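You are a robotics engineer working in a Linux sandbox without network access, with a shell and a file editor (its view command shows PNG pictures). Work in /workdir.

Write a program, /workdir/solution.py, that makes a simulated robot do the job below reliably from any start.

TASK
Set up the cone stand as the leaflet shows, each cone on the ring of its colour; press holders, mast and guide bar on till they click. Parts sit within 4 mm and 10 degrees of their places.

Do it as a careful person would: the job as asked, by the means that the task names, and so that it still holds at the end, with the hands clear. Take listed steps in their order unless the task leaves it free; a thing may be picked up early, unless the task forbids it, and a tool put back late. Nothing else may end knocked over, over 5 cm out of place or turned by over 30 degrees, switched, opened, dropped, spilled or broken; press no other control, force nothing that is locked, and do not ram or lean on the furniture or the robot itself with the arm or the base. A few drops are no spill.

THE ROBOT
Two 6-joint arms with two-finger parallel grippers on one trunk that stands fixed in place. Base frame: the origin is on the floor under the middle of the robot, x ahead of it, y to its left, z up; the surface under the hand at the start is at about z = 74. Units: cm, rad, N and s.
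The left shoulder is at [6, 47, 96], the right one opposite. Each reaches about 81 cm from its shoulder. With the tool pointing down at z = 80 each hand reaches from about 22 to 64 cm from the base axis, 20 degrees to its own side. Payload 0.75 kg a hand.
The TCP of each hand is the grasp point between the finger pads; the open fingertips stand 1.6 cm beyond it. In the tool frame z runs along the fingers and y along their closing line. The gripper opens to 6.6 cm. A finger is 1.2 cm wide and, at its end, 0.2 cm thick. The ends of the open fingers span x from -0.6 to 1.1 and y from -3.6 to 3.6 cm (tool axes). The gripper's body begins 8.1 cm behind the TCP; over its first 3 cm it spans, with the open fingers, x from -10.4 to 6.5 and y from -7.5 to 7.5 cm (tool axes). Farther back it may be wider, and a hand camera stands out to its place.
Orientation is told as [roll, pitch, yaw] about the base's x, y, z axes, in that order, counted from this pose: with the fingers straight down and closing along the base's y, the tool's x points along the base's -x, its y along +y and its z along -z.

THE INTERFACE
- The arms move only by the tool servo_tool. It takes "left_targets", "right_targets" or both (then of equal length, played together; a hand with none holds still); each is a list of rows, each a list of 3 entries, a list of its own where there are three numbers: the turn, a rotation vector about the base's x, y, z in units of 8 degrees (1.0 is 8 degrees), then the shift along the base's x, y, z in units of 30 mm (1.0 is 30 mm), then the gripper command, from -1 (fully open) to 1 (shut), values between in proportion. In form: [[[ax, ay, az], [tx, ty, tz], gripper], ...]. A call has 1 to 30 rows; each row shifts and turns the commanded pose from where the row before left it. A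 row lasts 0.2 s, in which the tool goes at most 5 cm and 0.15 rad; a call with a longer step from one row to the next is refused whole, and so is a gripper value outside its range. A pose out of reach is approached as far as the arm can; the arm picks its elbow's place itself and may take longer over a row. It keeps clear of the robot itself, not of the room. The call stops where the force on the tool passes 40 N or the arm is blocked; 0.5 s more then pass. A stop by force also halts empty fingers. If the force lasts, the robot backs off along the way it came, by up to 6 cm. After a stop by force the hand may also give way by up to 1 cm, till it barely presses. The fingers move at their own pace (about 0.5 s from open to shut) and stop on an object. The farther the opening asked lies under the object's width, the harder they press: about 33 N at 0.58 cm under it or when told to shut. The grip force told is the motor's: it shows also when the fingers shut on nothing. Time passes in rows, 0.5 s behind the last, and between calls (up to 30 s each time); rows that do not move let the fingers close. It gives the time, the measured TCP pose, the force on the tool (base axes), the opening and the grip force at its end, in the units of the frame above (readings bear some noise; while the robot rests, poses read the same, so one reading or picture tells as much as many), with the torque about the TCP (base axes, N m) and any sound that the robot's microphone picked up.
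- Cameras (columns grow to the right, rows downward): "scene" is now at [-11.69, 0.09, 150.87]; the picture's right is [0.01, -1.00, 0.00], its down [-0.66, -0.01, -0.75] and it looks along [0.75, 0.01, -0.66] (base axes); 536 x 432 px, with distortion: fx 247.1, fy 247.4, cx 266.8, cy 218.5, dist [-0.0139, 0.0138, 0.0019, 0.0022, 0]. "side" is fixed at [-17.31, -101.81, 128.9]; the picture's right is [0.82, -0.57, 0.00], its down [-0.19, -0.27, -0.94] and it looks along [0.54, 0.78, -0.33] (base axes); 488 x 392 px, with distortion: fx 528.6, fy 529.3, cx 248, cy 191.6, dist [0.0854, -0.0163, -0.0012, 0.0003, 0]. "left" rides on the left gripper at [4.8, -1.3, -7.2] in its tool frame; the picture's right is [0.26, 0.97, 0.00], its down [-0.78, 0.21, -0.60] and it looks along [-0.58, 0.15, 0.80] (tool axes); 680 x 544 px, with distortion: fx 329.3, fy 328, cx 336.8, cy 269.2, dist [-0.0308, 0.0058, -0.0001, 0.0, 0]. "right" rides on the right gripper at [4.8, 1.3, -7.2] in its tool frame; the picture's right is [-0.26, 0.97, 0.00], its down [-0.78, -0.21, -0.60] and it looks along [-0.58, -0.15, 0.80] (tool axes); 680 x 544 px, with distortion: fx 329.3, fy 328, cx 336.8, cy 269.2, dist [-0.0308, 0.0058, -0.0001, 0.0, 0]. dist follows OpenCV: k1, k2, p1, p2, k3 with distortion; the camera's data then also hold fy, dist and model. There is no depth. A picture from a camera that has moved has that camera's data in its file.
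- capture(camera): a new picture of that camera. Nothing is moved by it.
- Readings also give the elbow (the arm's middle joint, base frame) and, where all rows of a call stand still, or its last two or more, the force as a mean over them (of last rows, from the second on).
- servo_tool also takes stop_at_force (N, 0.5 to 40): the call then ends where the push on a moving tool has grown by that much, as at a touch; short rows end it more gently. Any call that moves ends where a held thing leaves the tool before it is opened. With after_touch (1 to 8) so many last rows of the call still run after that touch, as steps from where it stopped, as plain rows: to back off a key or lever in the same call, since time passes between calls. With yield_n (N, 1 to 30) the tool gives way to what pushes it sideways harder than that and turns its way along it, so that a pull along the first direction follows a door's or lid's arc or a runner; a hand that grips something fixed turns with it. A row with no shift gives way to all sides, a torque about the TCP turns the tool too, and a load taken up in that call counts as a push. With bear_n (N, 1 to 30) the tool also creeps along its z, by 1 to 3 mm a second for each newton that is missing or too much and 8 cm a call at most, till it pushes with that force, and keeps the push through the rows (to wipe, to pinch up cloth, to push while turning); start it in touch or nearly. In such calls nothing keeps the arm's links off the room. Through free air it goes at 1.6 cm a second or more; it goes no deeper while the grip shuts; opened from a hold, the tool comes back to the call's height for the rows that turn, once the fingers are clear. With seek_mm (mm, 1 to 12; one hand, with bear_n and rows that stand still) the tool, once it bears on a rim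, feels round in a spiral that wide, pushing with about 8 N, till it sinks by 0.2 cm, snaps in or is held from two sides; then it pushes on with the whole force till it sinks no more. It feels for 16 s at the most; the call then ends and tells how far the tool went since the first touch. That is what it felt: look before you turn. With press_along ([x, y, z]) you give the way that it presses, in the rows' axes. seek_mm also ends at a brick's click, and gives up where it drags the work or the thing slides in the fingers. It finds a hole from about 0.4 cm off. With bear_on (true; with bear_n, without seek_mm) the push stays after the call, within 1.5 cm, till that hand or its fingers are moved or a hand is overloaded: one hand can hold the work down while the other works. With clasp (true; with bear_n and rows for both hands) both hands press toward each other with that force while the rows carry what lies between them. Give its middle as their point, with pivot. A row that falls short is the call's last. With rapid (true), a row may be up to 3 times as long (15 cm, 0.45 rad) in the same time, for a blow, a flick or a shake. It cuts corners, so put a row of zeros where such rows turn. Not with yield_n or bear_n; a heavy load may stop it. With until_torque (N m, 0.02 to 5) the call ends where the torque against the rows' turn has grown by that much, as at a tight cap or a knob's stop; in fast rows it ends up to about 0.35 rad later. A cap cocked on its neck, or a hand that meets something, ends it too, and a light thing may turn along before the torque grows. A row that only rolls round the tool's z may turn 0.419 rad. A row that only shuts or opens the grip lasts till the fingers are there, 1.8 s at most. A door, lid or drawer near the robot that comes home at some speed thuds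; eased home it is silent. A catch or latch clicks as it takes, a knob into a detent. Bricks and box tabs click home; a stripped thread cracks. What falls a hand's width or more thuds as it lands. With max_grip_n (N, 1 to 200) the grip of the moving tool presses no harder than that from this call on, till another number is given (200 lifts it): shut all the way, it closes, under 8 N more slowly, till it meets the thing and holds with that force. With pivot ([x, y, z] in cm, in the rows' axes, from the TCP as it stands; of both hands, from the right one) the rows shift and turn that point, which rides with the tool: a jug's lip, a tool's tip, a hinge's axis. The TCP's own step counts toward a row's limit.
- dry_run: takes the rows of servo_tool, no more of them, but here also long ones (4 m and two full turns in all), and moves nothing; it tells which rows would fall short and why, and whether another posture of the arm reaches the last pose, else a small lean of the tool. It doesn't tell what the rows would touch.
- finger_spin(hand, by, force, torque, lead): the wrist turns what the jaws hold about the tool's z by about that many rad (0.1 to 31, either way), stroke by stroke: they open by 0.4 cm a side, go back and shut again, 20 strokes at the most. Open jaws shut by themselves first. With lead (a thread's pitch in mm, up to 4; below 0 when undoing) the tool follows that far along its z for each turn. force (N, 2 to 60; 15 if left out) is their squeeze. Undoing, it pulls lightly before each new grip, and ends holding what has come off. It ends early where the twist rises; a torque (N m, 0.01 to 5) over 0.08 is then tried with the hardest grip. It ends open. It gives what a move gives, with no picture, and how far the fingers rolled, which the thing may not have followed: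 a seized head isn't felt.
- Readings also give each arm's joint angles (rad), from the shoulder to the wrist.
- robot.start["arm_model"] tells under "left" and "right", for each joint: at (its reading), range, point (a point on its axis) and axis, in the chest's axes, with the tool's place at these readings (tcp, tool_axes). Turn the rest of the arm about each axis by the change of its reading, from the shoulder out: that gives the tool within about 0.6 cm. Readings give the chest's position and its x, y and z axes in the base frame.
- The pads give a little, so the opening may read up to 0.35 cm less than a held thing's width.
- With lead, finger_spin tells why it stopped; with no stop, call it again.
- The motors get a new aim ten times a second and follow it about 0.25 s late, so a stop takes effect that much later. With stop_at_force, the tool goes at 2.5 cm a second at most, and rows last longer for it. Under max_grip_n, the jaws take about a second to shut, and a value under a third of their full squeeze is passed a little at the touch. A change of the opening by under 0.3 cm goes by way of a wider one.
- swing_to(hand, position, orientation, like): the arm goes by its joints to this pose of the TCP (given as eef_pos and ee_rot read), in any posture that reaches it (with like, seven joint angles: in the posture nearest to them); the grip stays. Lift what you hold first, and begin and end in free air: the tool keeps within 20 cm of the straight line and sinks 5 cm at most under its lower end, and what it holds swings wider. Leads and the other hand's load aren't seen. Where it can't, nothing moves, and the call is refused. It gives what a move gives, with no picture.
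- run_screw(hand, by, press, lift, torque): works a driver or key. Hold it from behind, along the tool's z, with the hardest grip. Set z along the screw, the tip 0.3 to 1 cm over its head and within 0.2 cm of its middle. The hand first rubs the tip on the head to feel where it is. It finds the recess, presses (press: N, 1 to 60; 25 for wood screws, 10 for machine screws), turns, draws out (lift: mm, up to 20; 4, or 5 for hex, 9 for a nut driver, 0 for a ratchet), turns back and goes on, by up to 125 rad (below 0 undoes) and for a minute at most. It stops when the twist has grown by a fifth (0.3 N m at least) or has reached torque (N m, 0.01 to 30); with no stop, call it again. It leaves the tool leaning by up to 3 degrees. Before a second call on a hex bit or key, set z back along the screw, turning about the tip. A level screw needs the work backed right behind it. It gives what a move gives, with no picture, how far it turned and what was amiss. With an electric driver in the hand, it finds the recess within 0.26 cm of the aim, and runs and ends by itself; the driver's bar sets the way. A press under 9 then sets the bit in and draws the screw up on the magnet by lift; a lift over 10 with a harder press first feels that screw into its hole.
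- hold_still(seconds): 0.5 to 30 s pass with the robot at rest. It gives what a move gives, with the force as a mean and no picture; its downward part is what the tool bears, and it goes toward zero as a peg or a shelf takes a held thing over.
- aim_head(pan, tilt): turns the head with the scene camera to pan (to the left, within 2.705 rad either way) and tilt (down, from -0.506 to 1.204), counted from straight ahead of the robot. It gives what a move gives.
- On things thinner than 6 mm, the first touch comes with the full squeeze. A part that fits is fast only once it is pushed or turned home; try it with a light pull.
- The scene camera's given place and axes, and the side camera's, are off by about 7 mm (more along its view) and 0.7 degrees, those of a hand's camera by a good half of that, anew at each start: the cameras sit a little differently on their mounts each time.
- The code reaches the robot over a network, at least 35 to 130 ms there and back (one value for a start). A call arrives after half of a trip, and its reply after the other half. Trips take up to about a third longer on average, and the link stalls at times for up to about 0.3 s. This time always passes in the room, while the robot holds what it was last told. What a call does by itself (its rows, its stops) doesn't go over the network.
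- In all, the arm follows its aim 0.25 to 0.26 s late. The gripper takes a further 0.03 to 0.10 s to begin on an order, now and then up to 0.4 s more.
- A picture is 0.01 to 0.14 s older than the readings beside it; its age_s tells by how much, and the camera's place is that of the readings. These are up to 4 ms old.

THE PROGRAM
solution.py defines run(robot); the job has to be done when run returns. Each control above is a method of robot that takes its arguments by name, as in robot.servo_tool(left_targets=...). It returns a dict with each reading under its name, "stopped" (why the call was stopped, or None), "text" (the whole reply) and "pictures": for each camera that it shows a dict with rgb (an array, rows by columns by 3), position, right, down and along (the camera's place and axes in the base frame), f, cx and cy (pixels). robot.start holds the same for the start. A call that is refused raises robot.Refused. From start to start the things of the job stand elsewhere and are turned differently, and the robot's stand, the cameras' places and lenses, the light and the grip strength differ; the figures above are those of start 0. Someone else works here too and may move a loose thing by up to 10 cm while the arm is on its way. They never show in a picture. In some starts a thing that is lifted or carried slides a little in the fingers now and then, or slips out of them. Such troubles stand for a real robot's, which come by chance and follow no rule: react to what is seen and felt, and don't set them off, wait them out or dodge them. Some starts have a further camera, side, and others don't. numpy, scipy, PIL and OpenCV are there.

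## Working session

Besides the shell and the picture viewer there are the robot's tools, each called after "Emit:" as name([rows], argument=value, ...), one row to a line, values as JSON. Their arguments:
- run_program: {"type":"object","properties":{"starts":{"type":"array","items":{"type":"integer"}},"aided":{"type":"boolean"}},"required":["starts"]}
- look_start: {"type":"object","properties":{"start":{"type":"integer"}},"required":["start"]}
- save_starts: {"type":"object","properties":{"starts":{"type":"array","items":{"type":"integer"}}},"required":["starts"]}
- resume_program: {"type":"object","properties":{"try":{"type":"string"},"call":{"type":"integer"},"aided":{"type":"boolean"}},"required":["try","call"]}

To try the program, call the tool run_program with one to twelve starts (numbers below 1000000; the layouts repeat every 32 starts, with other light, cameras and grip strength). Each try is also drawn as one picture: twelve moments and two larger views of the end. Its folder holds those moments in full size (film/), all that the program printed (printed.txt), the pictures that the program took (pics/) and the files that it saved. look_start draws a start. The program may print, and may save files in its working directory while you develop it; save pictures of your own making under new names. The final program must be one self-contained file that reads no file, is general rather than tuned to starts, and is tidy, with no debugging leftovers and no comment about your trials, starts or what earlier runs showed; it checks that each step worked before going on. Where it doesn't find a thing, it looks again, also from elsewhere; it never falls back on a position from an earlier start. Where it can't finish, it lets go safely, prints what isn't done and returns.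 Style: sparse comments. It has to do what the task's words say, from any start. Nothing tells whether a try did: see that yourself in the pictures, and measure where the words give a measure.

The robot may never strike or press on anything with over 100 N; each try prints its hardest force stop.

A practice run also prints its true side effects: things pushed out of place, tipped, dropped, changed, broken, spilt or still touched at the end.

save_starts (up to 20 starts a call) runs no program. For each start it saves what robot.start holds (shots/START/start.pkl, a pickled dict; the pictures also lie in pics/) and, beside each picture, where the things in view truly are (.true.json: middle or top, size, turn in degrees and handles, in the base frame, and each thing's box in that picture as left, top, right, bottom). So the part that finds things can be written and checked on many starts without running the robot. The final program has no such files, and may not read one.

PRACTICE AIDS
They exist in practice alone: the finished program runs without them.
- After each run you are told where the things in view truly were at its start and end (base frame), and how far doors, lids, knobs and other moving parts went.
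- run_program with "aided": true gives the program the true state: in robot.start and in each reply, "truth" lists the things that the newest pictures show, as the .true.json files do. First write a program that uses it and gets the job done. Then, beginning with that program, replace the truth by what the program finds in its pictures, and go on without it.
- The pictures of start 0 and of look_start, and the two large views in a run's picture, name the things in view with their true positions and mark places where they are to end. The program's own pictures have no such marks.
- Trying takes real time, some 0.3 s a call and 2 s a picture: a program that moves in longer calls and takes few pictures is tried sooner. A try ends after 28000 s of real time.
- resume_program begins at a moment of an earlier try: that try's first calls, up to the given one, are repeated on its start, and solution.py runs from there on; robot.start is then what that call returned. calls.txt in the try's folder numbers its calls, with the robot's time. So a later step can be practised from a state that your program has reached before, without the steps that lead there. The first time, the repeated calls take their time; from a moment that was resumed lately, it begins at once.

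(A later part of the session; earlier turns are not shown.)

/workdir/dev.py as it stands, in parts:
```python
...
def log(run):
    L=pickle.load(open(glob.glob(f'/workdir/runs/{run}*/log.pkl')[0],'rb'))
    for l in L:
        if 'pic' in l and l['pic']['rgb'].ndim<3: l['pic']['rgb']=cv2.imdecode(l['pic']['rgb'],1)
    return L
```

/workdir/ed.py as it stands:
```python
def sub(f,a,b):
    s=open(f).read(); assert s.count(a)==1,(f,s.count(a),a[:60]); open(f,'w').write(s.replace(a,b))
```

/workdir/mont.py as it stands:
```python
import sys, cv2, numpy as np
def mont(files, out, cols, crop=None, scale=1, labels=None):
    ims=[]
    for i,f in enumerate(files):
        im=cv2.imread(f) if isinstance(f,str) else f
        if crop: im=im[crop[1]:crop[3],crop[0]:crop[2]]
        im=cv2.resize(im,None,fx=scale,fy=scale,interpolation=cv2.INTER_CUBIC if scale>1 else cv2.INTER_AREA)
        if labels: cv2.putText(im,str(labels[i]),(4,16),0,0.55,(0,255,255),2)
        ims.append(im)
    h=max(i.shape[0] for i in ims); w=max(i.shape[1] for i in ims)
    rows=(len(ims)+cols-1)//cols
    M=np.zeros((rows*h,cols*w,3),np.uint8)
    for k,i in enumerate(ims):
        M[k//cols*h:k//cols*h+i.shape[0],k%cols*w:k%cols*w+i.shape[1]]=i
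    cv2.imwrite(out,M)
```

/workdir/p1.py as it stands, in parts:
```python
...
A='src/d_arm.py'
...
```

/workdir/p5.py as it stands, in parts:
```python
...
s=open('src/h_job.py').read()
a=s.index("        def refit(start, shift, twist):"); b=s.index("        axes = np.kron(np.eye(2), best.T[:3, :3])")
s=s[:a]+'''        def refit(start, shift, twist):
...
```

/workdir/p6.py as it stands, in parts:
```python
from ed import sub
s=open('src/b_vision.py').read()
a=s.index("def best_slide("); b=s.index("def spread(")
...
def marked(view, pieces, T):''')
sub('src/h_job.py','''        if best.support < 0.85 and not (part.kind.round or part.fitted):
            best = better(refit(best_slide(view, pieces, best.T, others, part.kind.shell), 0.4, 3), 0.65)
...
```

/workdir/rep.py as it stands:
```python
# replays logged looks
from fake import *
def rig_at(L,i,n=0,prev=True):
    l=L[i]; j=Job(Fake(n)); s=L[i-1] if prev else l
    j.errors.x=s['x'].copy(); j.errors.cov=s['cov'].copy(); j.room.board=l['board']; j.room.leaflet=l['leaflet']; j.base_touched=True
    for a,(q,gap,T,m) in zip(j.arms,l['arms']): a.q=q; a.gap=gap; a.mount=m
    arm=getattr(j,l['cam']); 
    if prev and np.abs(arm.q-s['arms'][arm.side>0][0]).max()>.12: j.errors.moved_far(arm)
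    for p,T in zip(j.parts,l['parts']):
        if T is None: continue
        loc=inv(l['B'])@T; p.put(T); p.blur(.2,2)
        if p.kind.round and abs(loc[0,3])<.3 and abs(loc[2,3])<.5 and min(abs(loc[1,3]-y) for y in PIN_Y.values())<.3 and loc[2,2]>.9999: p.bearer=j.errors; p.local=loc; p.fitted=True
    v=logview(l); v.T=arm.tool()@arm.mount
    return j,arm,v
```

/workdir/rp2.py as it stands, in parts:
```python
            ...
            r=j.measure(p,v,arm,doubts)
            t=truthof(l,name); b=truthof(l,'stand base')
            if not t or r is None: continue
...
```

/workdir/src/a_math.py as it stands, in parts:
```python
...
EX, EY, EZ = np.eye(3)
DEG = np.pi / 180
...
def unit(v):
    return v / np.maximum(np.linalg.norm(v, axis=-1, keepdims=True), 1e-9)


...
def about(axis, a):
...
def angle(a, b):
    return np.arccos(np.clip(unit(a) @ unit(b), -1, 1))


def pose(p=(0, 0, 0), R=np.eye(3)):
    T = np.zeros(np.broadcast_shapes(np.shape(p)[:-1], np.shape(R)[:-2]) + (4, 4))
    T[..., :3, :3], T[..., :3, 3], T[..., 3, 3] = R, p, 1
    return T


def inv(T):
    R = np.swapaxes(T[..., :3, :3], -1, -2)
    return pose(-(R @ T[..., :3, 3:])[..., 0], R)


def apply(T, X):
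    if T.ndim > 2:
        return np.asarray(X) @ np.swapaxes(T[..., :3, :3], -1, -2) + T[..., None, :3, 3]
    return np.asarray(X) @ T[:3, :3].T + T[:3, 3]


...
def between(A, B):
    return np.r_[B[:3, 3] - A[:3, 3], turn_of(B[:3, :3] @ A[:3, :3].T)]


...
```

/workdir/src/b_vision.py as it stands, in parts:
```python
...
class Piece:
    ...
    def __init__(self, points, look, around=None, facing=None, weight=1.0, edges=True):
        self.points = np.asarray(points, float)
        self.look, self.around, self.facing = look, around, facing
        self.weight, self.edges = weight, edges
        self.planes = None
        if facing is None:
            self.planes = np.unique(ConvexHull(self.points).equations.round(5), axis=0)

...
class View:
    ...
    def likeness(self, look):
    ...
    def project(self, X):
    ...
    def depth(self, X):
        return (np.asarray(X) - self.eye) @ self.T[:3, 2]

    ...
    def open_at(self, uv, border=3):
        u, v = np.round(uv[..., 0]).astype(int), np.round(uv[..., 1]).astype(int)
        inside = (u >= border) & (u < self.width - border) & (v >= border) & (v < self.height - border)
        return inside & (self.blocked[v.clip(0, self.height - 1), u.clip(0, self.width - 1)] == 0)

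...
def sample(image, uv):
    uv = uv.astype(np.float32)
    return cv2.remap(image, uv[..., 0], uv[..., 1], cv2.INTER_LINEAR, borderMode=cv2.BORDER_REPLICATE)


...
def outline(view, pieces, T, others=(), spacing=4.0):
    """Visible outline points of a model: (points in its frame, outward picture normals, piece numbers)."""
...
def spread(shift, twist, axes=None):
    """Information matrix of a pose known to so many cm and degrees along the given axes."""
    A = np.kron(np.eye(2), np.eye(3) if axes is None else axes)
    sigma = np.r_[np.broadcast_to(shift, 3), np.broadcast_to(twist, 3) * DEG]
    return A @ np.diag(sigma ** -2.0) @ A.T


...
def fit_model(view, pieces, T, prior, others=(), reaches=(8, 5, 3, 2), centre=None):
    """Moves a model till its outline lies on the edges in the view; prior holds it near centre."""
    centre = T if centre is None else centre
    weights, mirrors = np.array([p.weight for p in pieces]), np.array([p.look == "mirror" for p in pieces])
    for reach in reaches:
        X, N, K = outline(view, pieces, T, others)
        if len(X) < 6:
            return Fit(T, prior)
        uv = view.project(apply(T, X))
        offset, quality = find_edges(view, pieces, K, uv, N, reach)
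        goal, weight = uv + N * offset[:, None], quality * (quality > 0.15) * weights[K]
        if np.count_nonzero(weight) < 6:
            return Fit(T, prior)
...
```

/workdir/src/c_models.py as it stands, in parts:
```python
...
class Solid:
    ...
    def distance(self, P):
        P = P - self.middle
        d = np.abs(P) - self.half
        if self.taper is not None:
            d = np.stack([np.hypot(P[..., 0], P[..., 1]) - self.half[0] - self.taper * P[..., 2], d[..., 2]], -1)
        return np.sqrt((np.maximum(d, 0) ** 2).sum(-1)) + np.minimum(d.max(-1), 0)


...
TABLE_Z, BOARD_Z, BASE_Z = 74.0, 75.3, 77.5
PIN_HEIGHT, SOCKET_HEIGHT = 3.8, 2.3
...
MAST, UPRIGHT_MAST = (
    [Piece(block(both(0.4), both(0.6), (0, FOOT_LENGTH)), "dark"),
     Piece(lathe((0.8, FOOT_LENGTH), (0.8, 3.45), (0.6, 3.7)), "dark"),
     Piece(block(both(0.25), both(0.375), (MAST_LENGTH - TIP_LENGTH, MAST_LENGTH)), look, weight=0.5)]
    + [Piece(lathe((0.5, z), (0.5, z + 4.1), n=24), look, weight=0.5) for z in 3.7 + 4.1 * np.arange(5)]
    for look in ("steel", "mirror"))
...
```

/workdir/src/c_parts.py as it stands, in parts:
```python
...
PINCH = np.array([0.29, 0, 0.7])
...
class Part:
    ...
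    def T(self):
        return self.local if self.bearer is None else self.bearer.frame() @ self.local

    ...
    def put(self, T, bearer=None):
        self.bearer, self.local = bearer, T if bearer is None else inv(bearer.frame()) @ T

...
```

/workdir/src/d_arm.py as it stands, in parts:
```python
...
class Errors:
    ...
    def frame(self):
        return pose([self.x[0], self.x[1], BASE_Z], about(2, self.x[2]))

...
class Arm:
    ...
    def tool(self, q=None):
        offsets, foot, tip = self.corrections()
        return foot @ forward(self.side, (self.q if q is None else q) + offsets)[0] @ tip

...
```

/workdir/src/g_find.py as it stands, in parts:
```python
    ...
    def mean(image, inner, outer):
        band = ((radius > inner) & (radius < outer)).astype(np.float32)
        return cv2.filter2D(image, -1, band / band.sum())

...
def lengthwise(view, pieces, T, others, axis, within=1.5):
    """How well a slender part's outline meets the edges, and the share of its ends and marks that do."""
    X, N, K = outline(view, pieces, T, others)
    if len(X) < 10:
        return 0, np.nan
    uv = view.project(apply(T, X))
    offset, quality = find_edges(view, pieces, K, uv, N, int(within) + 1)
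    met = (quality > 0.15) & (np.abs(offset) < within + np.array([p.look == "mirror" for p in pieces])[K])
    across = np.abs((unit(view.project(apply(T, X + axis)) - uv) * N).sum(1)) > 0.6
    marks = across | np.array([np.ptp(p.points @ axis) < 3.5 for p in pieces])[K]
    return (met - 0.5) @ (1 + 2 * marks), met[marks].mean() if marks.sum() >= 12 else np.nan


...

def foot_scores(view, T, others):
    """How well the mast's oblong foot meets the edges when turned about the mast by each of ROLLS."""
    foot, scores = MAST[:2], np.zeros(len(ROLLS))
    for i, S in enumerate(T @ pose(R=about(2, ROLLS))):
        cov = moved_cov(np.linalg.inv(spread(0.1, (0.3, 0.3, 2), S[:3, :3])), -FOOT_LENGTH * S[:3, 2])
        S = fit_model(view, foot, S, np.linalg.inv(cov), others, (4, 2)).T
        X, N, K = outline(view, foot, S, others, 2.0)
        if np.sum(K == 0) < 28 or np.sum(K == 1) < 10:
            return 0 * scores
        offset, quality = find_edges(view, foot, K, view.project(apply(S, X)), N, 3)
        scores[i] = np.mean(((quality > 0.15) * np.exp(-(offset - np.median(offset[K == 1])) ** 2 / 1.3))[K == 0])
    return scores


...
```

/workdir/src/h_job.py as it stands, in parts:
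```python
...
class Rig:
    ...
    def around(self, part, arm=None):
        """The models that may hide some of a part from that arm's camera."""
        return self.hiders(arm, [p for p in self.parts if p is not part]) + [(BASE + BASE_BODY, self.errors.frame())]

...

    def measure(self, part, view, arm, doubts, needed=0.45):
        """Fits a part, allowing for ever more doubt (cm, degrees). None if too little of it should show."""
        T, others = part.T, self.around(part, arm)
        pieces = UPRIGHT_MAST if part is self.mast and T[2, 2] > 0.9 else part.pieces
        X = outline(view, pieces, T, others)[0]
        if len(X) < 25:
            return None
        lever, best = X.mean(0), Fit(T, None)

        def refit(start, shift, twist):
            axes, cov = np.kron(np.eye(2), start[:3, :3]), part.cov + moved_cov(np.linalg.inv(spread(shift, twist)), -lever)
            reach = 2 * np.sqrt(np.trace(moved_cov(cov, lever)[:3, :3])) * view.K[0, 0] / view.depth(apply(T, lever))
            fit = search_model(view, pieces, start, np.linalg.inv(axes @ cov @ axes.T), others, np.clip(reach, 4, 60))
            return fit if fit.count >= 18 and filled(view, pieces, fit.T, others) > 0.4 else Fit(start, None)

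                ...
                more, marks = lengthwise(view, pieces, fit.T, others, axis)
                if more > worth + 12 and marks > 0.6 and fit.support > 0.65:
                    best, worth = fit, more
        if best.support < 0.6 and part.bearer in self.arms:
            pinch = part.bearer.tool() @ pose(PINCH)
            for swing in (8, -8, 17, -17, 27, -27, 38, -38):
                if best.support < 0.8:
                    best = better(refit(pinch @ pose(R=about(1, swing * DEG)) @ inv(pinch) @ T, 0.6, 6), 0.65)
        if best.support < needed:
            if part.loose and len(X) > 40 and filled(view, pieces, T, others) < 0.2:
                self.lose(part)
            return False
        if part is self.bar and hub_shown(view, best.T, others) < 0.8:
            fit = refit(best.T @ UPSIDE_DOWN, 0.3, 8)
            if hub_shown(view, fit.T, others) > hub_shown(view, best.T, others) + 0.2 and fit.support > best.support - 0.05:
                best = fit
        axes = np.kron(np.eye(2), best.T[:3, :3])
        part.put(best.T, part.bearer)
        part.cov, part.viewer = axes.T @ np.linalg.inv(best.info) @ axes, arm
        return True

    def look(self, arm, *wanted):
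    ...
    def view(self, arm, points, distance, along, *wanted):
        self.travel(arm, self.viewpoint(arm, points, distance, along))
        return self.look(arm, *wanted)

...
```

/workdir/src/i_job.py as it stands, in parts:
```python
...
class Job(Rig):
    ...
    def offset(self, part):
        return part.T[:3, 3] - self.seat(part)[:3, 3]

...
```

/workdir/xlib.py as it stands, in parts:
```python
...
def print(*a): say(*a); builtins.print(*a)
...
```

View /workdir/v/a.png

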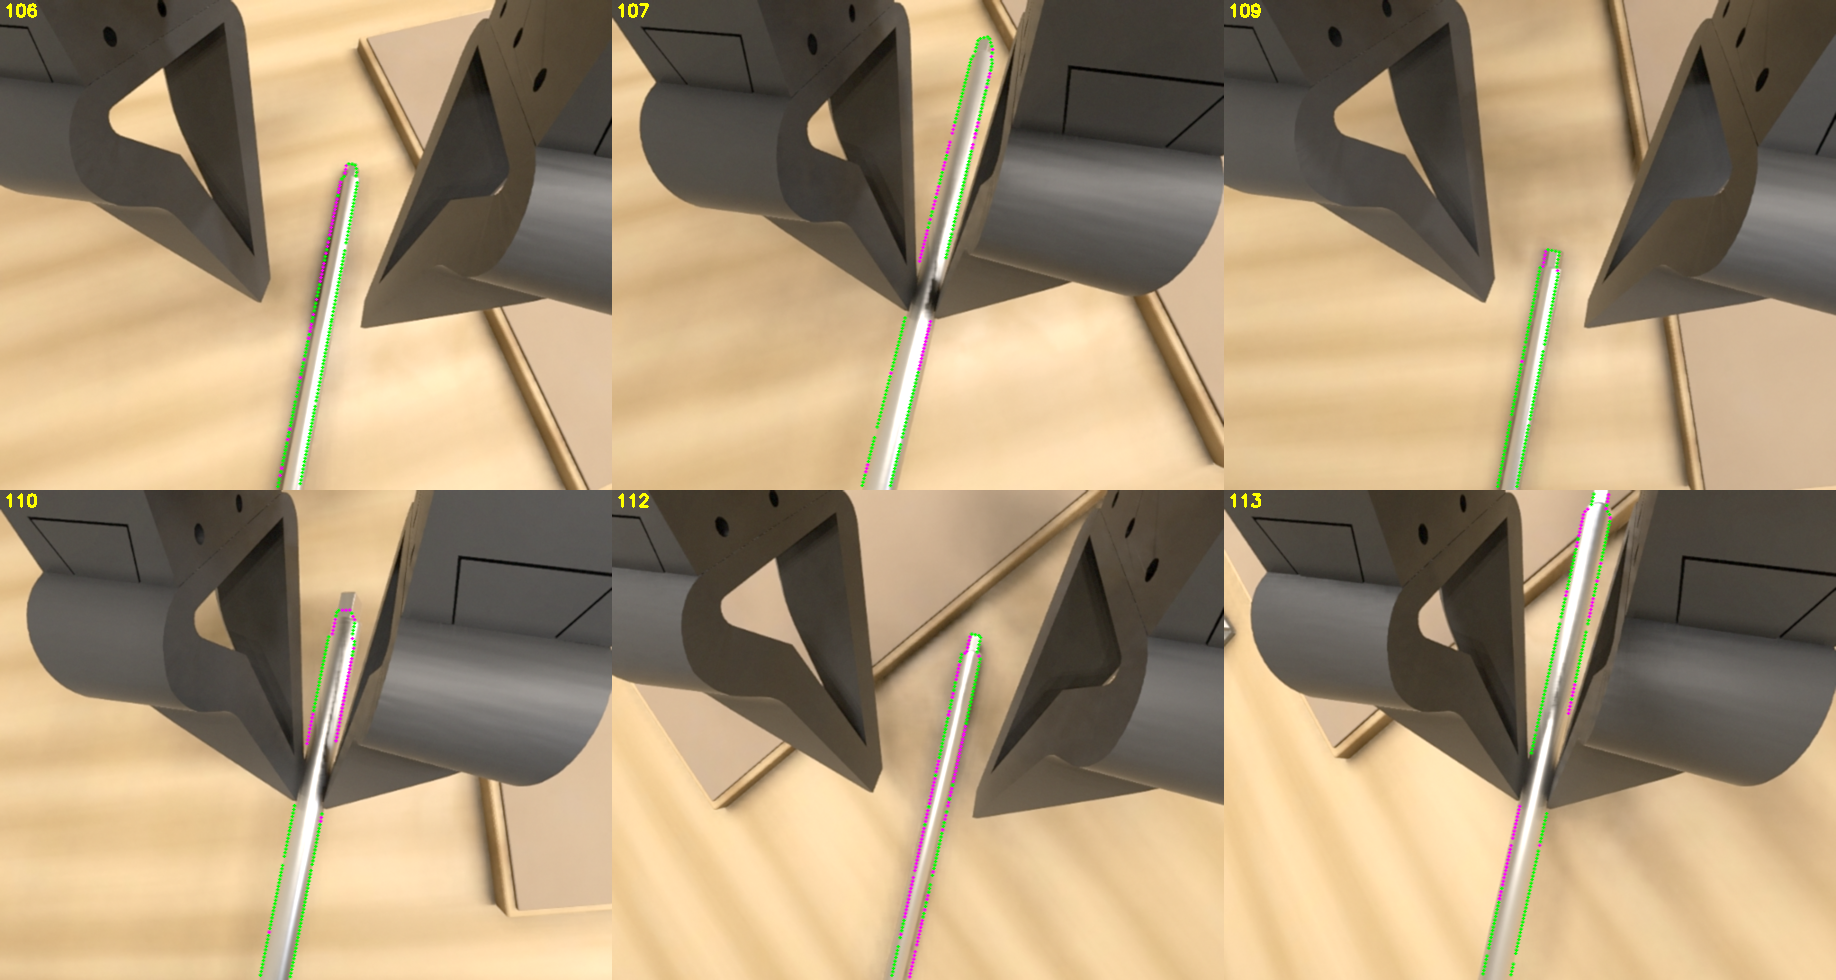

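```bash
cd /workdir && cat > rp5.py <<'E'
# replays measure() on the mast (lying or carried level) with the logged prior
from rep import *
import dev
rows=[]
for run in sys.argv[1].split(','):
    L=log(run); n=int(run.split('start')[1])%32
    for i,l in enumerate(L):
        if l['tool'] is None or 'before' not in l: continue
        T0,cov=l['before'][8]
        t=[t for t in l['truth'] if 'mast' in t['name']]
        if T0 is None or l['parts'][8] is None or not t or T0[2,2]>.9: continue
        t=t[0]
        j,arm,v=rig_at(L,i,n,False); p=j.mast; jp,ap,_=rig_at(L,i,n,True)
        holder=min(j.arms,key=lambda a:min(s.distance(apply(inv(T0),apply(a.tool(),PINCH))) for s in p.kind.solids))
        held=min(s.distance(apply(inv(T0),apply(holder.tool(),PINCH))) for s in p.kind.solids)<2 and holder.gap<2
        if held: T0=holder.tool()@inv((ap if holder is arm else ap.other).tool())@T0
        elif v.depth(apply(T0,[0,0,12.6]))>35: continue
        p.put(T0,holder if held else None); p.cov=cov
        wanted=not held and v.depth(apply(T0,[0,0,12.6]))<17
        doubts=[(0.05,0.7),(0.3,4),(0.8,12)] if held and holder is arm else [(0.3,2),(0.9,10)] if held or wanted else [(0.25,1.5)]
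        r=j.measure(p,v,arm,doubts)
        if r is None: continue
        b=[b for b in l['truth'] if 'stand base' in b['name']]; be=l['B'][:3,3]-np.r_[L0(L)[:2],77.5] if 0 else 0
        e=lambda T:(apply(T,[0,0,12.6])-t['centre'])[2]
        tl=lambda T:np.degrees(angle(T[:3,2],EZ))-t['tilt']
        rows.append(('own' if held and holder is arm else 'obs' if held else 'near' if wanted else 'far',run,i,bool(r),e(T0),e(p.T) if p.known else np.nan,tl(T0),tl(p.T) if p.known else np.nan))
pickle.dump(rows,open(sys.argv[2],'wb'))
E
cat > rp5.sh <<'E'
export OMP_NUM_THREADS=1
(python3 rp5.py 025_start24,025_start2,025_start5,025_start7,025_start9,025_start10,025_start3,025_start11,025_start13 v/r1.pkl & python3 rp5.py 025_start20,025_start21,025_start31,024_start1,024_start17,024_start28,024_start29,024_start4,024_start8 v/r2.pkl; wait) 2>&1 | tail
python3 - <<'F'
import pickle,numpy as np
R=pickle.load(open('v/r1.pkl','rb'))+pickle.load(open('v/r2.pkl','rb'))
for k in ('far','near','own','obs'):
    S=[r for r in R if r[0]==k]; A=np.array([r[3:] for r in S],float); rms=lambda x:np.sqrt(np.nanmean(x**2)).round(2)
    print(k,len(S),'found',A[:,0].mean().round(2),'z',rms(A[:,1]),'->',rms(A[:,2]),'tilt',rms(A[:,3]),'->',rms(A[:,4]),'| worse:',[(r[1][2:3]+'_'+r[1][9:],r[2],round(float(r[5]),1),round(float(r[7]))) for r in S if abs(r[5])>abs(r[4])+.35 or abs(r[7])>abs(r[6])+2.5],'missed',[(r[1][9:],r[2]) for r in S if not r[3]][:8])
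F
E
bash rp5.sh
python3 - <<'E'
from ed import sub
sub('src/b_vision.py','''np.array([p.look == "mirror" for p in pieces])
    for reach''','''np.array([p.shiny for p in pieces])
    for reach''')
sub('src/b_vision.py','''        self.weight, self.edges = weight, edges
''','''        self.weight, self.edges, self.shiny = weight, edges, look in ("steel", "mirror")
''')
E
bash rp5.sh
```

```text
far 185 found 0.95 z 0.21 -> 0.18 tilt 0.65 -> 0.63 | worse: [] missed [('24', 14), ('2', 7), ('9', 7), ('3', 48), ('21', 3), ('21', 6), ('21', 42), ('31', 48)]
near 138 found 0.99 z 0.2 -> 0.25 tilt 0.81 -> 1.1 | worse: [('5_24', 108, -2.2, -7), ('5_24', 112, -0.8, -6), ('5_2', 25, -1.3, -6)] missed [('11', 57)]
own 37 found 1.0 z 0.33 -> 0.45 tilt 3.68 -> 5.06 | worse: [('5_24', 107, -1.7, -7), ('5_24', 110, 0.2, 5), ('5_10', 58, -0.3, -11), ('4_1', 53, -0.2, 4), ('4_17', 54, -0.8, -3), ('4_8', 61, -0.0, -14)] missed []
obs 5 found 0.4 z 0.06 -> 0.11 tilt 8.88 -> 6.51 | worse: [] missed [('11', 67), ('8', 59), ('8', 62)]
far 185 found 0.99 z 0.21 -> 0.19 tilt 0.65 -> 0.67 | worse: [] missed [('21', 42)]
near 138 found 1.0 z 0.2 -> 0.21 tilt 0.81 -> 0.79 | worse: [('5_9', 21, 0.4, -3)] missed []
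own 37 found 1.0 z 0.33 -> 0.33 tilt 3.68 -> 3.68 | worse: [] missed []
obs 5 found 1.0 z 0.06 -> 0.27 tilt 8.88 -> 0.95 | worse: [('4_8', 65, -0.6, 1)] missed []
```

```bash
cd /workdir && cat > rp6.py <<'E'
# false acceptance of a displaced mast
from rep import *
import dev
rng=np.random.default_rng(1); out={}
for run in sys.argv[1].split(','):
    L=log(run); n=int(run.split('start')[1])%32
    for i,l in enumerate(L):
        if l['tool'] is None or 'before' not in l: continue
        T0,cov=l['before'][8]
        if T0 is None or l['parts'][8] is None or T0[2,3]>77.5: continue
        j,arm,v=rig_at(L,i,n,False); p=j.mast
        d=v.depth(apply(T0,[0,0,12.6])); uv=v.project(apply(T0,[0,0,12.6]))
        if d>20 or not v.open_at(uv): continue
        for k in range(3):
            D=pose(np.r_[rng.choice([-1,1])*rng.uniform(2,6),rng.uniform(-4,4),0]); T=D@T0@pose([0,0,12.6])@pose(R=T0[:3,:3].T@about(2,rng.normal()*.15)@T0[:3,:3])@pose([0,0,-12.6])
            for shiny in (False,True):
                for q in p.pieces: q.shiny=shiny and q.look=='steel'
                p.put(T); p.cov=cov
                r=j.measure(p,v,arm,[(0.3,2),(0.9,10)])
                e=np.linalg.norm(p.middle-apply(l['parts'][8],[0,0,12.6])) if r else 0
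                key=(shiny,'none' if r is None else 'no' if not r else 'right' if e<1 else 'WRONG'); out[key]=out.get(key,0)+1
print(sorted(out.items()))
E
export OMP_NUM_THREADS=1; (python3 rp6.py 025_start24,025_start2,025_start5,025_start7,025_start9,025_start10,025_start3,025_start11,025_start13 & python3 rp6.py 025_start20,025_start21,025_start31,024_start1,024_start17,024_start28,024_start29,024_start4,024_start8; wait) 2>&1 | tail; cat rp3.py; sed -n 66,76p src/g_find.py
```

```text
[((False, 'WRONG'), 31), ((False, 'no'), 69), ((False, 'none'), 15), ((False, 'right'), 2), ((True, 'WRONG'), 39), ((True, 'no'), 57), ((True, 'none'), 15), ((True, 'right'), 6)]
[((False, 'WRONG'), 30), ((False, 'no'), 81), ((False, 'none'), 21), ((False, 'right'), 3), ((True, 'WRONG'), 41), ((True, 'no'), 69), ((True, 'none'), 21), ((True, 'right'), 4)]
# forgets the loose mast and bar in each logged look and lets identify find them again
from rep import *
import os
bad=tot=0
for d in sorted(glob.glob('runs/0[12]*/log.pkl')):
    run=d.split('/')[1]
    if int(run[:3])<int(sys.argv[1]) or int(run[:3])>int(sys.argv[2]): continue
    L=log(run); out=[]
    for i,l in enumerate(L[:int(sys.argv[3])]):
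        if l['tool'] is None or l.get('board') is None or not l['truth']: continue
        j,arm,v=rig_at(L,i,0,False); j.mast.forget(); j.bar.forget()
        for p in j.cones+j.holders:
            if not p.known: p.put(pose([0,200,0])); p.blur(1,1)
        j.identify(v,arm)
        for p,name,mid in ((j.mast,'mast',12.6),(j.bar,'bar',.85)):
            t=[t for t in l['truth'] if name in t['name']]
            if p.known and (not t or t[0]['centre'][2]<78):
                e=np.linalg.norm(apply(p.T,[0,0,mid])-t[0]['centre']) if t else 99; tilt=abs(np.degrees(angle(p.T[:3,2],EZ))-t[0]['tilt']) if t else 0
                tot+=1; wrong=e>2.3 or tilt>30; bad+=wrong; out.append(f'{i}{name[0]}'+(f'!({e:.1f},{tilt:.0f})' if wrong else ''))
    print(run,' '.join(out),flush=True)
print(bad,tot)
    best = np.argmax(inside - outside)
    if inside[best] - outside[best] < 0.2:
        raise Trouble("the leaflet wasn't found")
    return fit_model(view, LEAFLET, T[best], spread((2, 2, 0.1), (0.3, 1, 5)), (), (6, 4, 2)).T


def filled(view, pieces, T, others):
    """How much of a model's visible face has its look."""
    X, _, K = outline(view, pieces, T, others)
    shares = []
    for k in np.unique(K):
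```

```bash
cd /workdir && cat > rp6.py <<'E'
# false acceptance of a displaced mast
from rep import *
import dev
rng=np.random.default_rng(1); out=[]
def feats(v,p,j,arm):
    o=j.around(p,arm); T=p.T; X,N,K=outline(v,MAST,T,o); rod=K>2
    if rod.sum()<10: return np.nan,np.nan,np.nan
    X=X[rod]; mid=X*[0,0,1]
    s=lambda k,look:sample(v.likeness(look),v.project(apply(T,mid+k*(X-mid)))[None]).mean()
    ins=np.mean([s(k,'steel') for k in (0.1,.6)])
    return ins,s(2.0,'steel'),fit_model(v,MAST,T,spread(.001,.01),o,(2,)).support
for run in sys.argv[1].split(','):
    L=log(run); n=int(run.split('start')[1])%32
    for i,l in enumerate(L):
        if l['tool'] is None or 'before' not in l: continue
        T0,cov=l['before'][8]
        if T0 is None or l['parts'][8] is None or T0[2,3]>77.5: continue
        j,arm,v=rig_at(L,i,n,False); p=j.mast
        d=v.depth(apply(T0,[0,0,12.6])); uv=v.project(apply(T0,[0,0,12.6]))
        if d>20 or not v.open_at(uv): continue
        for k in range(4):
            D=pose(np.r_[rng.choice([-1,1])*rng.uniform(2,6),rng.uniform(-4,4),0]); T=D@T0@pose([0,0,12.6])@pose(R=T0[:3,:3].T@about(2,rng.normal()*.15)@T0[:3,:3])@pose([0,0,-12.6])
            p.put(T if k else T0); p.cov=cov
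            r=j.measure(p,v,arm,[(0.3,2),(0.9,10)])
            if not r: out.append((run,i,k,'no' if r is not None else 'none',0,0,0)); continue
            e=apply(inv(l['parts'][8]),p.middle)-[0,0,12.6]
            out.append((run,i,k,'right' if np.linalg.norm(e)<1 else 'along' if np.hypot(*e[:2])<.7 else 'WRONG',*feats(v,p,j,arm)))
pickle.dump(out,open(sys.argv[2],'wb'))
E
cat > rp6.sh <<'E'
export OMP_NUM_THREADS=1; (python3 rp6.py 025_start24,025_start2,025_start5,025_start7,025_start9,025_start10,025_start3,025_start11,025_start13 v/r1.pkl & python3 rp6.py 025_start20,025_start21,025_start31,024_start1,024_start17,024_start28,024_start29,024_start4,024_start8 v/r2.pkl; wait) 2>&1 | tail
python3 - <<'F'
import pickle,numpy as np
np.set_printoptions(precision=2,suppress=True,linewidth=170)
R=pickle.load(open('v/r1.pkl','rb'))+pickle.load(open('v/r2.pkl','rb'))
for moved in (0,1):
  for k in ('right','along','WRONG','no','none'):
    A=np.array([r[4:] for r in R if r[3]==k and (r[2]>0)==moved],float)
    if len(A): print(moved,k,len(A),*([np.nanpercentile(x,[0,5,25,50,75,95,100]) for x in (A[:,0],A[:,0]-A[:,1],A[:,2])] if k[:2]!='no' else []))
F
E
bash rp6.sh
```

```text
0 right 84 [0.23 0.69 0.8  0.86 0.94 1.   1.  ] [-0.37  0.26  0.38  0.65  0.83  0.92  0.97] [0.5  0.78 0.91 0.94 0.98 1.   1.  ]
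1 right 7 [0.79 0.8  0.82 0.83 0.91 0.96 0.97] [0.24 0.36 0.69 0.74 0.81 0.87 0.89] [0.72 0.72 0.76 0.91 0.95 1.   1.  ]
1 along 15 [0.59 0.59 0.67 0.79 0.84 0.9  0.92] [0.21 0.23 0.57 0.7  0.76 0.81 0.89] [0.5  0.59 0.76 0.86 0.91 0.93 0.94]
1 WRONG 81 [0.05 0.35 0.67 0.8  0.84 0.96 1.  ] [-0.59 -0.11  0.19  0.37  0.61  0.83  1.  ] [0.38 0.47 0.63 0.76 0.96 1.   1.  ]
1 no 118
1 none 31
```

```bash
cd /workdir && python3 - <<'E'
from ed import sub
sub('src/g_find.py','''def foot_scores(view, T, others):
    """How well the mast's oblong foot meets the edges when turned about the mast by each of ROLLS."""
    foot, scores = MAST[:2], np.zeros(len(ROLLS))
    for i, S in enumerate(T @ pose(R=about(2, ROLLS))):
''','''def foot_turn(view, T, others):
    """How far the mast is turned about its own axis from T. Its oblong foot shows that only aslant from the collar."""
    if not 0.4 < unit(apply(inv(T), view.eye))[2] < 0.9:
        return 0
    foot, turns, scores = MAST[:2], np.arange(0, 180, 6) * DEG, []
    for S in T @ pose(R=about(2, turns)):
''')
sub('src/g_find.py','''            return 0 * scores
''','''            return 0
''')
sub('src/g_find.py','''        scores[i] = np.mean(((quality > 0.15) * np.exp(-(offset - np.median(offset[K == 1])) ** 2 / 1.3))[K == 0])
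    return scores
''','''        scores.append(np.mean(((quality > 0.15) * np.exp(-(offset - np.median(offset[K == 1])) ** 2 / 1.3))[K == 0]))
    return turns[np.argmax(scores)] if max(scores) > max(scores[0] + 0.08, 0.7) else 0
''')
sub('src/g_find.py','''within + np.array([p.look == "mirror" for p in pieces])[K])''','''within + np.array([p.shiny for p in pieces])[K])''')
sub('src/h_job.py','''        if best.support < needed:
            if part.loose''','''        moved = part.loose and not part.kind.round and np.linalg.norm(apply(best.T, lever) - apply(T, lever)) > 1.5
        if best.support < needed or moved:
            if part.loose''')
sub('src/h_job.py','''                best = fit
        axes =''','''                best = fit
        twist = foot_turn(view, best.T, others) if part is self.mast and part.bearer is not self.errors else 0
        if twist:
            fit = refit(best.T @ pose(R=about(2, twist)), 0.1, 1)
            best = fit if fit.support > best.support - 0.05 else best
        axes =''')
E
bash rp6.sh; cat > rl4.py <<'E'
from rep import *
rng=np.random.default_rng(0)
for run in sys.argv[1].split(','):
    L=log(run); n=int(run.split('start')[1])%32; out=[]
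    for i,l in enumerate(L):
        T=l['parts'][8]
        if l['tool'] is None or T is None: continue
        t=[t for t in l['truth'] if 'mast' in t['name']]
        if not t or t[0]['tilt']>10 or t[0]['centre'][2]<92: continue
        j,arm,v=rig_at(L,i,n,False); p=j.mast
        if arm.gap<2 or unit(apply(inv(T),v.eye))[2]<.4: continue
        err=lambda T:round((t[0]['yaw']-90-np.degrees(np.arctan2(T[1,0],T[0,0]))+90)%180-90)
        s=[]
        for a in (0,10,-12,20,-35,55,90):
            p.put(T@pose(R=about(2,(err(T)+a)*DEG)),arm.other); p.cov=l['before'][8][1]
            r=j.measure(p,v,arm,[(0.3,2),(0.9,10)]); s.append(err(p.T) if r else None)
        out.append(f'{i}:{s}')
    print(run,*out)
E
(python3 rl4.py 025_start24,025_start2,025_start5,025_start7,025_start9,025_start10,025_start3,025_start11,025_start13 & python3 rl4.py 025_start20,025_start21,025_start31,024_start1,024_start17,024_start28,024_start29,024_start4,024_start8; wait) 2>&1 | tail -20 | cut -c1-420
```

```text
0 right 82 [0.23 0.69 0.8  0.86 0.94 1.   1.  ] [-0.37  0.26  0.38  0.65  0.83  0.92  0.97] [0.5  0.78 0.91 0.94 0.99 1.   1.  ]
0 along 1 [0.77 0.77 0.77 0.77 0.77 0.77 0.77] [0.53 0.53 0.53 0.53 0.53 0.53 0.53] [0.9 0.9 0.9 0.9 0.9 0.9 0.9]
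0 no 1
1 WRONG 43 [0.14 0.35 0.66 0.76 0.83 0.94 1.  ] [-0.41 -0.1   0.2   0.47  0.73  0.85  0.94] [0.47 0.47 0.58 0.75 0.97 1.   1.  ]
1 no 178
1 none 31
025_start20 53:[-2, -7, -7, -6, -6, -6, -1]
025_start21 61:[1, -10, 10, 0, -1, 4, -2]
025_start31 56:[1, -9, 8, 5, -1, 2, 1]
024_start1 55:[0, -6, 12, 3, -1, -1, 3]
024_start17 59:[0, -7, 5, -1, 0, -1, 0]
024_start28 54:[0, 3, 7, 3, -1, 1, 88]
024_start29 56:[0, -3, 8, -1, 0, 0, 66] 57:[0, -2, 0, -1, -1, 0, 66] 58:[0, -2, 1, -1, -1, 0, 0]
024_start4 56:[1, -7, 5, -1, 2, 0, -4]
024_start8 68:[0, -8, -2, -1, -1, 0, -3]
025_start24 70:[0, -2, 4, -5, 0, 0, -1] 75:[0, -2, 0, -1, -1, 0, 0] 90:[0, 5, 12, 5, 7, 4, 7] 91:[0, 1, 4, 5, 1, 4, 5] 92:[0, -4, -1, -1, -2, -1, 0] 93:[0, -6, 12, -20, 34, -55, -89] 95:[0, 0, 0, -1, 3, 0, -42] 98:[0, -61, 13, -66, -62, -54, -73] 100:[0, -3, -3, -2, -1, -4, 0] 118:[0, -1, 1, -1, 0, -1, 0] 123:[0, -10, 0, -1, 0, -1, 0] 128:[0, -7, 0, 0, 0, -1, 0]
025_start2 60:[1, -1, -1, -2, 2, 89, 1]
025_start5 59:[1, 1, 5, 3, 2, 2, -89]
025_start7 56:[1, -1, 1, 2, 2, 1, 69] 57:[1, 2, 0, 3, 3, 0, 71] 58:[0, 2, 0, 3, -1, 0, 0]
025_start9 55:[0, -8, 11, 1, 1, -1, 1]
025_start10
025_start3 56:[1, -9, 8, 5, -1, 2, 4]
025_start11 73:[-1, -9, -3, -3, -2, -2, -1]
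025_start13 60:[2, 12, 3, 5, 4, 3, 4]
```

```bash
cd /workdir && python3 - <<'E'
from ed import sub
sub('src/g_find.py','''    return turns[np.argmax(scores)] if max(scores) > max(scores[0] + 0.08, 0.7) else 0
''','''    scores = np.array(scores) - 0.08 * (np.abs(np.sin(turns)) > 0.4)
    return np.angle(np.exp((scores - scores.max()) / 0.025 + 2j * turns).sum()) / 2 if scores.max() > 0.68 else 0
''')
sub('src/g_find.py','''        if np.sum(K == 0) < 28 or np.sum(K == 1) < 10:
            return 0
''','''        if np.sum(K == 0) < 24 or np.sum(K == 1) < 10:
            return 0
''')
sub('src/h_job.py','''if part is self.mast and part.bearer is not self.errors else 0
        if twist:
            fit = refit(best.T @ pose(R=about(2, twist)), 0.1, 1)
            best = fit if fit.support > best.support - 0.05 else best
''','''if part is self.mast and best.T[2, 3] - BASE_Z != 0 else 0
        if abs(twist) > 3 * DEG:
            fit = refit(best.T @ pose(R=about(2, twist)), 0.1, 1)
            best = fit if fit.support > best.support - 0.1 else best
''')
sub('src/h_job.py','''if part is self.mast and best.T[2, 3] - BASE_Z != 0 else 0''','''if part is self.mast and not self.in_socket(best.T) else 0''')
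sub('src/h_job.py','''    def measure(self, part''','''    def in_socket(self, T):
        return np.linalg.norm(apply(inv(self.errors.frame()), T[:3, 3])) < SOCKET_HEIGHT + 0.4

    def measure(self, part''')
E
export OMP_NUM_THREADS=1
(python3 rl4.py 025_start24,025_start2,025_start5,025_start7,025_start9,025_start10,025_start3,025_start11,025_start13 & python3 rl4.py 025_start20,025_start21,025_start31,024_start1,024_start17,024_start28,024_start29,024_start4,024_start8; wait) 2>&1 | tail -20 | cut -c1-420
```

```text
025_start20 53:[-5, -7, -1, -6, -4, -6, -90]
025_start21 61:[1, 2, 1, -1, 0, 1, 2]
025_start31 56:[1, 0, 2, 0, 0, 1, 1]
024_start1 55:[0, 1, 1, 0, 5, 1, 2]
024_start17 59:[0, 0, 0, -1, 0, 0, 1]
024_start28 54:[0, 1, 1, -1, 1, 1, 88]
024_start29 56:[0, -3, 0, -1, 0, 0, 90] 57:[0, -1, 0, -1, 0, 0, 90] 58:[0, 0, 1, -1, 0, 0, 0]
024_start4 56:[1, 0, 0, -1, 0, 0, -1]
024_start8 68:[0, -1, -1, -1, -1, -1, -1]
025_start24 70:[0, -2, 0, 0, 0, 0, 0] 75:[0, -2, 0, -1, 0, 0, 0] 90:[3, 5, 5, 0, 9, 3, 5] 91:[0, 1, 4, 1, 4, 2, 3] 92:[0, -4, -1, -1, -1, -1, 0] 93:[0, -6, 12, -20, 34, -55, -89] 95:[0, 0, 0, -1, 1, 0, -65] 98:[0, -7, 13, -17, 34, -54, -73] 100:[0, -2, -2, -2, -1, -2, -1] 118:[0, -1, 1, -1, 0, -1, -1] 123:[0, -1, -1, -1, -1, -1, -1] 128:[0, 0, -3, -2, -2, -3, 0]
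025_start2 60:[1, 1, 1, 0, 2, 89, 1]
025_start5 59:[1, 2, 5, 1, 2, 2, -89]
025_start7 56:[1, 2, 1, 2, 2, 2, 69] 57:[1, 2, 1, 2, 3, 1, 71] 58:[0, 2, 1, -1, 0, 0, 0]
025_start9 55:[0, 0, 0, 0, 2, 0, 0]
025_start10
025_start3 56:[1, 0, 2, 0, 1, 2, 2]
025_start11 73:[-1, -2, -3, -2, -2, -2, -3]
025_start13 60:[2, 5, 3, 4, 4, 3, 4]
```

```bash
cd /workdir && cat > v/t.py <<'E'
from rep import *
import dev
for run,i in (('025_start5',59),('024_start28',54),('025_start2',60),('025_start7',56),('025_start20',53)):
    L=log(run); l=L[i]; j,arm,v=rig_at(L,i,0,False); p=j.mast; T=l['parts'][8]
    _ft=dev.foot_turn
    def ft(*a):
        r=_ft(*a); print('  twist',round(np.degrees(r)),'el',unit(apply(inv(a[1]),v.eye))[2].round(2),'K',np.bincount(outline(v,MAST[:2],a[1],a[2],2.0)[2])); return r
    dev.foot_turn=ft
    for a in (55,90):
        p.put(T@pose(R=about(2,a*DEG)),arm.other); p.cov=l['before'][8][1]
        r=j.measure(p,v,arm,[(0.3,2),(0.9,10)]); print(run,i,a,r,between(T,p.T)*[1,1,1,57,57,57])
    dev.foot_turn=_ft
E
PYTHONPATH=. python3 v/t.py 2>&1 | tail -30
```

```text
Traceback (most recent call last):
  File "/workdir/v/t.py", line 1, in <module>
    from rep import *
  File "/workdir/rep.py", line 2, in <module>
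    from fake import *
  File "/workdir/fake.py", line 2, in <module>
    from dev import *
  File "/workdir/dev.py", line 2, in <module>
    from mont import mont
  File "/workdir/mont.py", line 1, in <module>
    import sys, cv2, numpy as np
ModuleNotFoundError: No module named 'cv2'
```

```bash
cd /workdir && cp v/t.py t30.py && python3 t30.py 2>&1 | tail -30
```

```text
  twist -60 el 0.72 K [36 46]
025_start5 59 55 True [ 0.08 -0.01 -0.08 -0.15 -0.13 -2.43]
  twist 0 el 0.73 K [34 49]
025_start5 59 90 True [ 0.37 -0.06 -0.17 -2.77 -4.18 88.49]
  twist -60 el 0.66 K [41 47]
024_start28 54 55 True [ 0.   -0.   -0.03 -0.17  0.19 -2.09]
  twist 0 el 0.63 K [44 47]
024_start28 54 90 True [-0.33 -0.32  0.13 -0.93  2.76 91.34]
  twist -51 el 0.57 K [39 46]
025_start2 60 55 True [ 0.05 -0.08 -0.05 -0.02 -0.1   3.58]
  twist -88 el 0.57 K [42 41]
025_start2 60 90 True [ 0.05 -0.08 -0.06 -0.06 -0.14  2.75]
  twist -54 el 0.56 K [62 72]
025_start7 56 55 True [-0.01  0.    0.02 -0.01 -0.16 -0.02]
  twist 0 el 0.59 K [56 76]
025_start7 56 90 True [ 0.35 -0.01 -0.06 -3.74 -0.89 90.99]
  twist -48 el 0.41 K [60 60]
025_start20 53 55 True [ 0.01 -0.   -0.03  0.05  0.25  2.41]
  twist 0 el 0.42 K [57 63]
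025_start20 53 90 True [ 0.28 -0.05 -0.05 -1.69  0.62 89.85]
```

```bash
cd /workdir && grep -n "def foot_turn" -A18 src/g_find.py && python3 - <<'E'
from ed import sub
sub('src/g_find.py','spread(0.1, (0.3, 0.3, 2), S[:3, :3])','spread(0.25, (1, 1, 2), S[:3, :3])')
sub('src/g_find.py','np.linalg.inv(cov), others, (4, 2)).T','np.linalg.inv(cov), others, (7, 4, 2)).T')
sub('src/h_job.py','about(2, twist)), 0.1, 1)','about(2, twist)), 0.3, 1.5)')
E
export OMP_NUM_THREADS=1
(python3 rl4.py 025_start24,025_start2,025_start5,025_start7,025_start9,025_start10,025_start3,025_start11,025_start13 & python3 rl4.py 025_start20,025_start21,025_start31,024_start1,024_start17,024_start28,024_start29,024_start4,024_start8; wait) 2>&1 | tail -20 | cut -c1-420
```

```text
117:def foot_turn(view, T, others):
118-    """How far the mast is turned about its own axis from T. Its oblong foot shows that only aslant from the collar."""
119-    if not 0.4 < unit(apply(inv(T), view.eye))[2] < 0.9:
120-        return 0
121-    foot, turns, scores = MAST[:2], np.arange(0, 180, 6) * DEG, []
122-    for S in T @ pose(R=about(2, turns)):
123-        cov = moved_cov(np.linalg.inv(spread(0.1, (0.3, 0.3, 2), S[:3, :3])), -FOOT_LENGTH * S[:3, 2])
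124-        S = fit_model(view, foot, S, np.linalg.inv(cov), others, (4, 2)).T
125-        X, N, K = outline(view, foot, S, others, 2.0)
126-        if np.sum(K == 0) < 24 or np.sum(K == 1) < 10:
127-            return 0
128-        offset, quality = find_edges(view, foot, K, view.project(apply(S, X)), N, 3)
129-        scores.append(np.mean(((quality > 0.15) * np.exp(-(offset - np.median(offset[K == 1])) ** 2 / 1.3))[K == 0]))
130-    scores = np.array(scores) - 0.08 * (np.abs(np.sin(turns)) > 0.4)
131-    return np.angle(np.exp((scores - scores.max()) / 0.025 + 2j * turns).sum()) / 2 if scores.max() > 0.68 else 0
132-
133-
134-def marked(view, pieces, T):
135-    """From -1 to 1: whether the holes that face the camera show."""
025_start20 53:[-5, -7, -1, -6, -4, -4, -90]
025_start21 61:[1, 2, 2, -1, 1, 2, 2]
025_start31 56:[1, 1, 3, 1, 2, 2, 2]
024_start1 55:[0, 1, 1, 0, 5, 1, 2]
024_start17 59:[0, 0, 0, -1, 0, 0, 0]
024_start28 54:[0, 1, 1, -1, 1, 1, -1]
024_start29 56:[0, -3, 0, -1, 0, 0, 0] 57:[0, -1, 0, -1, 0, 0, 0] 58:[0, 0, 1, -1, 0, 1, 1]
024_start4 56:[1, 0, 0, -1, 0, 0, 1]
024_start8 68:[0, -1, -1, -1, -1, -1, -1]
025_start24 70:[0, -2, 0, 0, 0, 0, 0] 75:[0, -2, 0, 0, 0, 0, 0] 90:[0, 4, 3, 0, 6, 1, 6] 91:[0, 1, 2, 0, 2, 1, 1] 92:[0, -4, -1, -1, -1, -1, 0] 93:[0, -6, 12, -20, 34, -55, -89] 95:[0, 0, 0, -1, 0, 0, 0] 98:[0, -7, 13, -17, 34, -54, -73] 100:[0, -2, -2, -2, -1, -1, 0] 118:[0, -1, 1, -1, 0, 0, 0] 123:[0, 0, -1, -1, -1, -1, -1] 128:[0, -2, -2, -2, -1, -2, -1]
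025_start2 60:[1, 1, 0, 0, 3, 5, 1]
025_start5 59:[1, 2, 5, 1, 3, 2, 1]
025_start7 56:[1, -1, 1, 2, 2, 2, 2] 57:[1, 2, 1, 2, 3, 1, 1] 58:[0, 2, 1, -1, 1, 1, 1]
025_start9 55:[0, 0, 0, 0, 2, 0, 0]
025_start10
025_start3 56:[1, 2, 3, 1, 2, 2, 2]
025_start11 73:[-1, -2, -2, -2, -2, -3, -2]
025_start13 60:[2, 4, 4, 4, 5, 4, 15]
```

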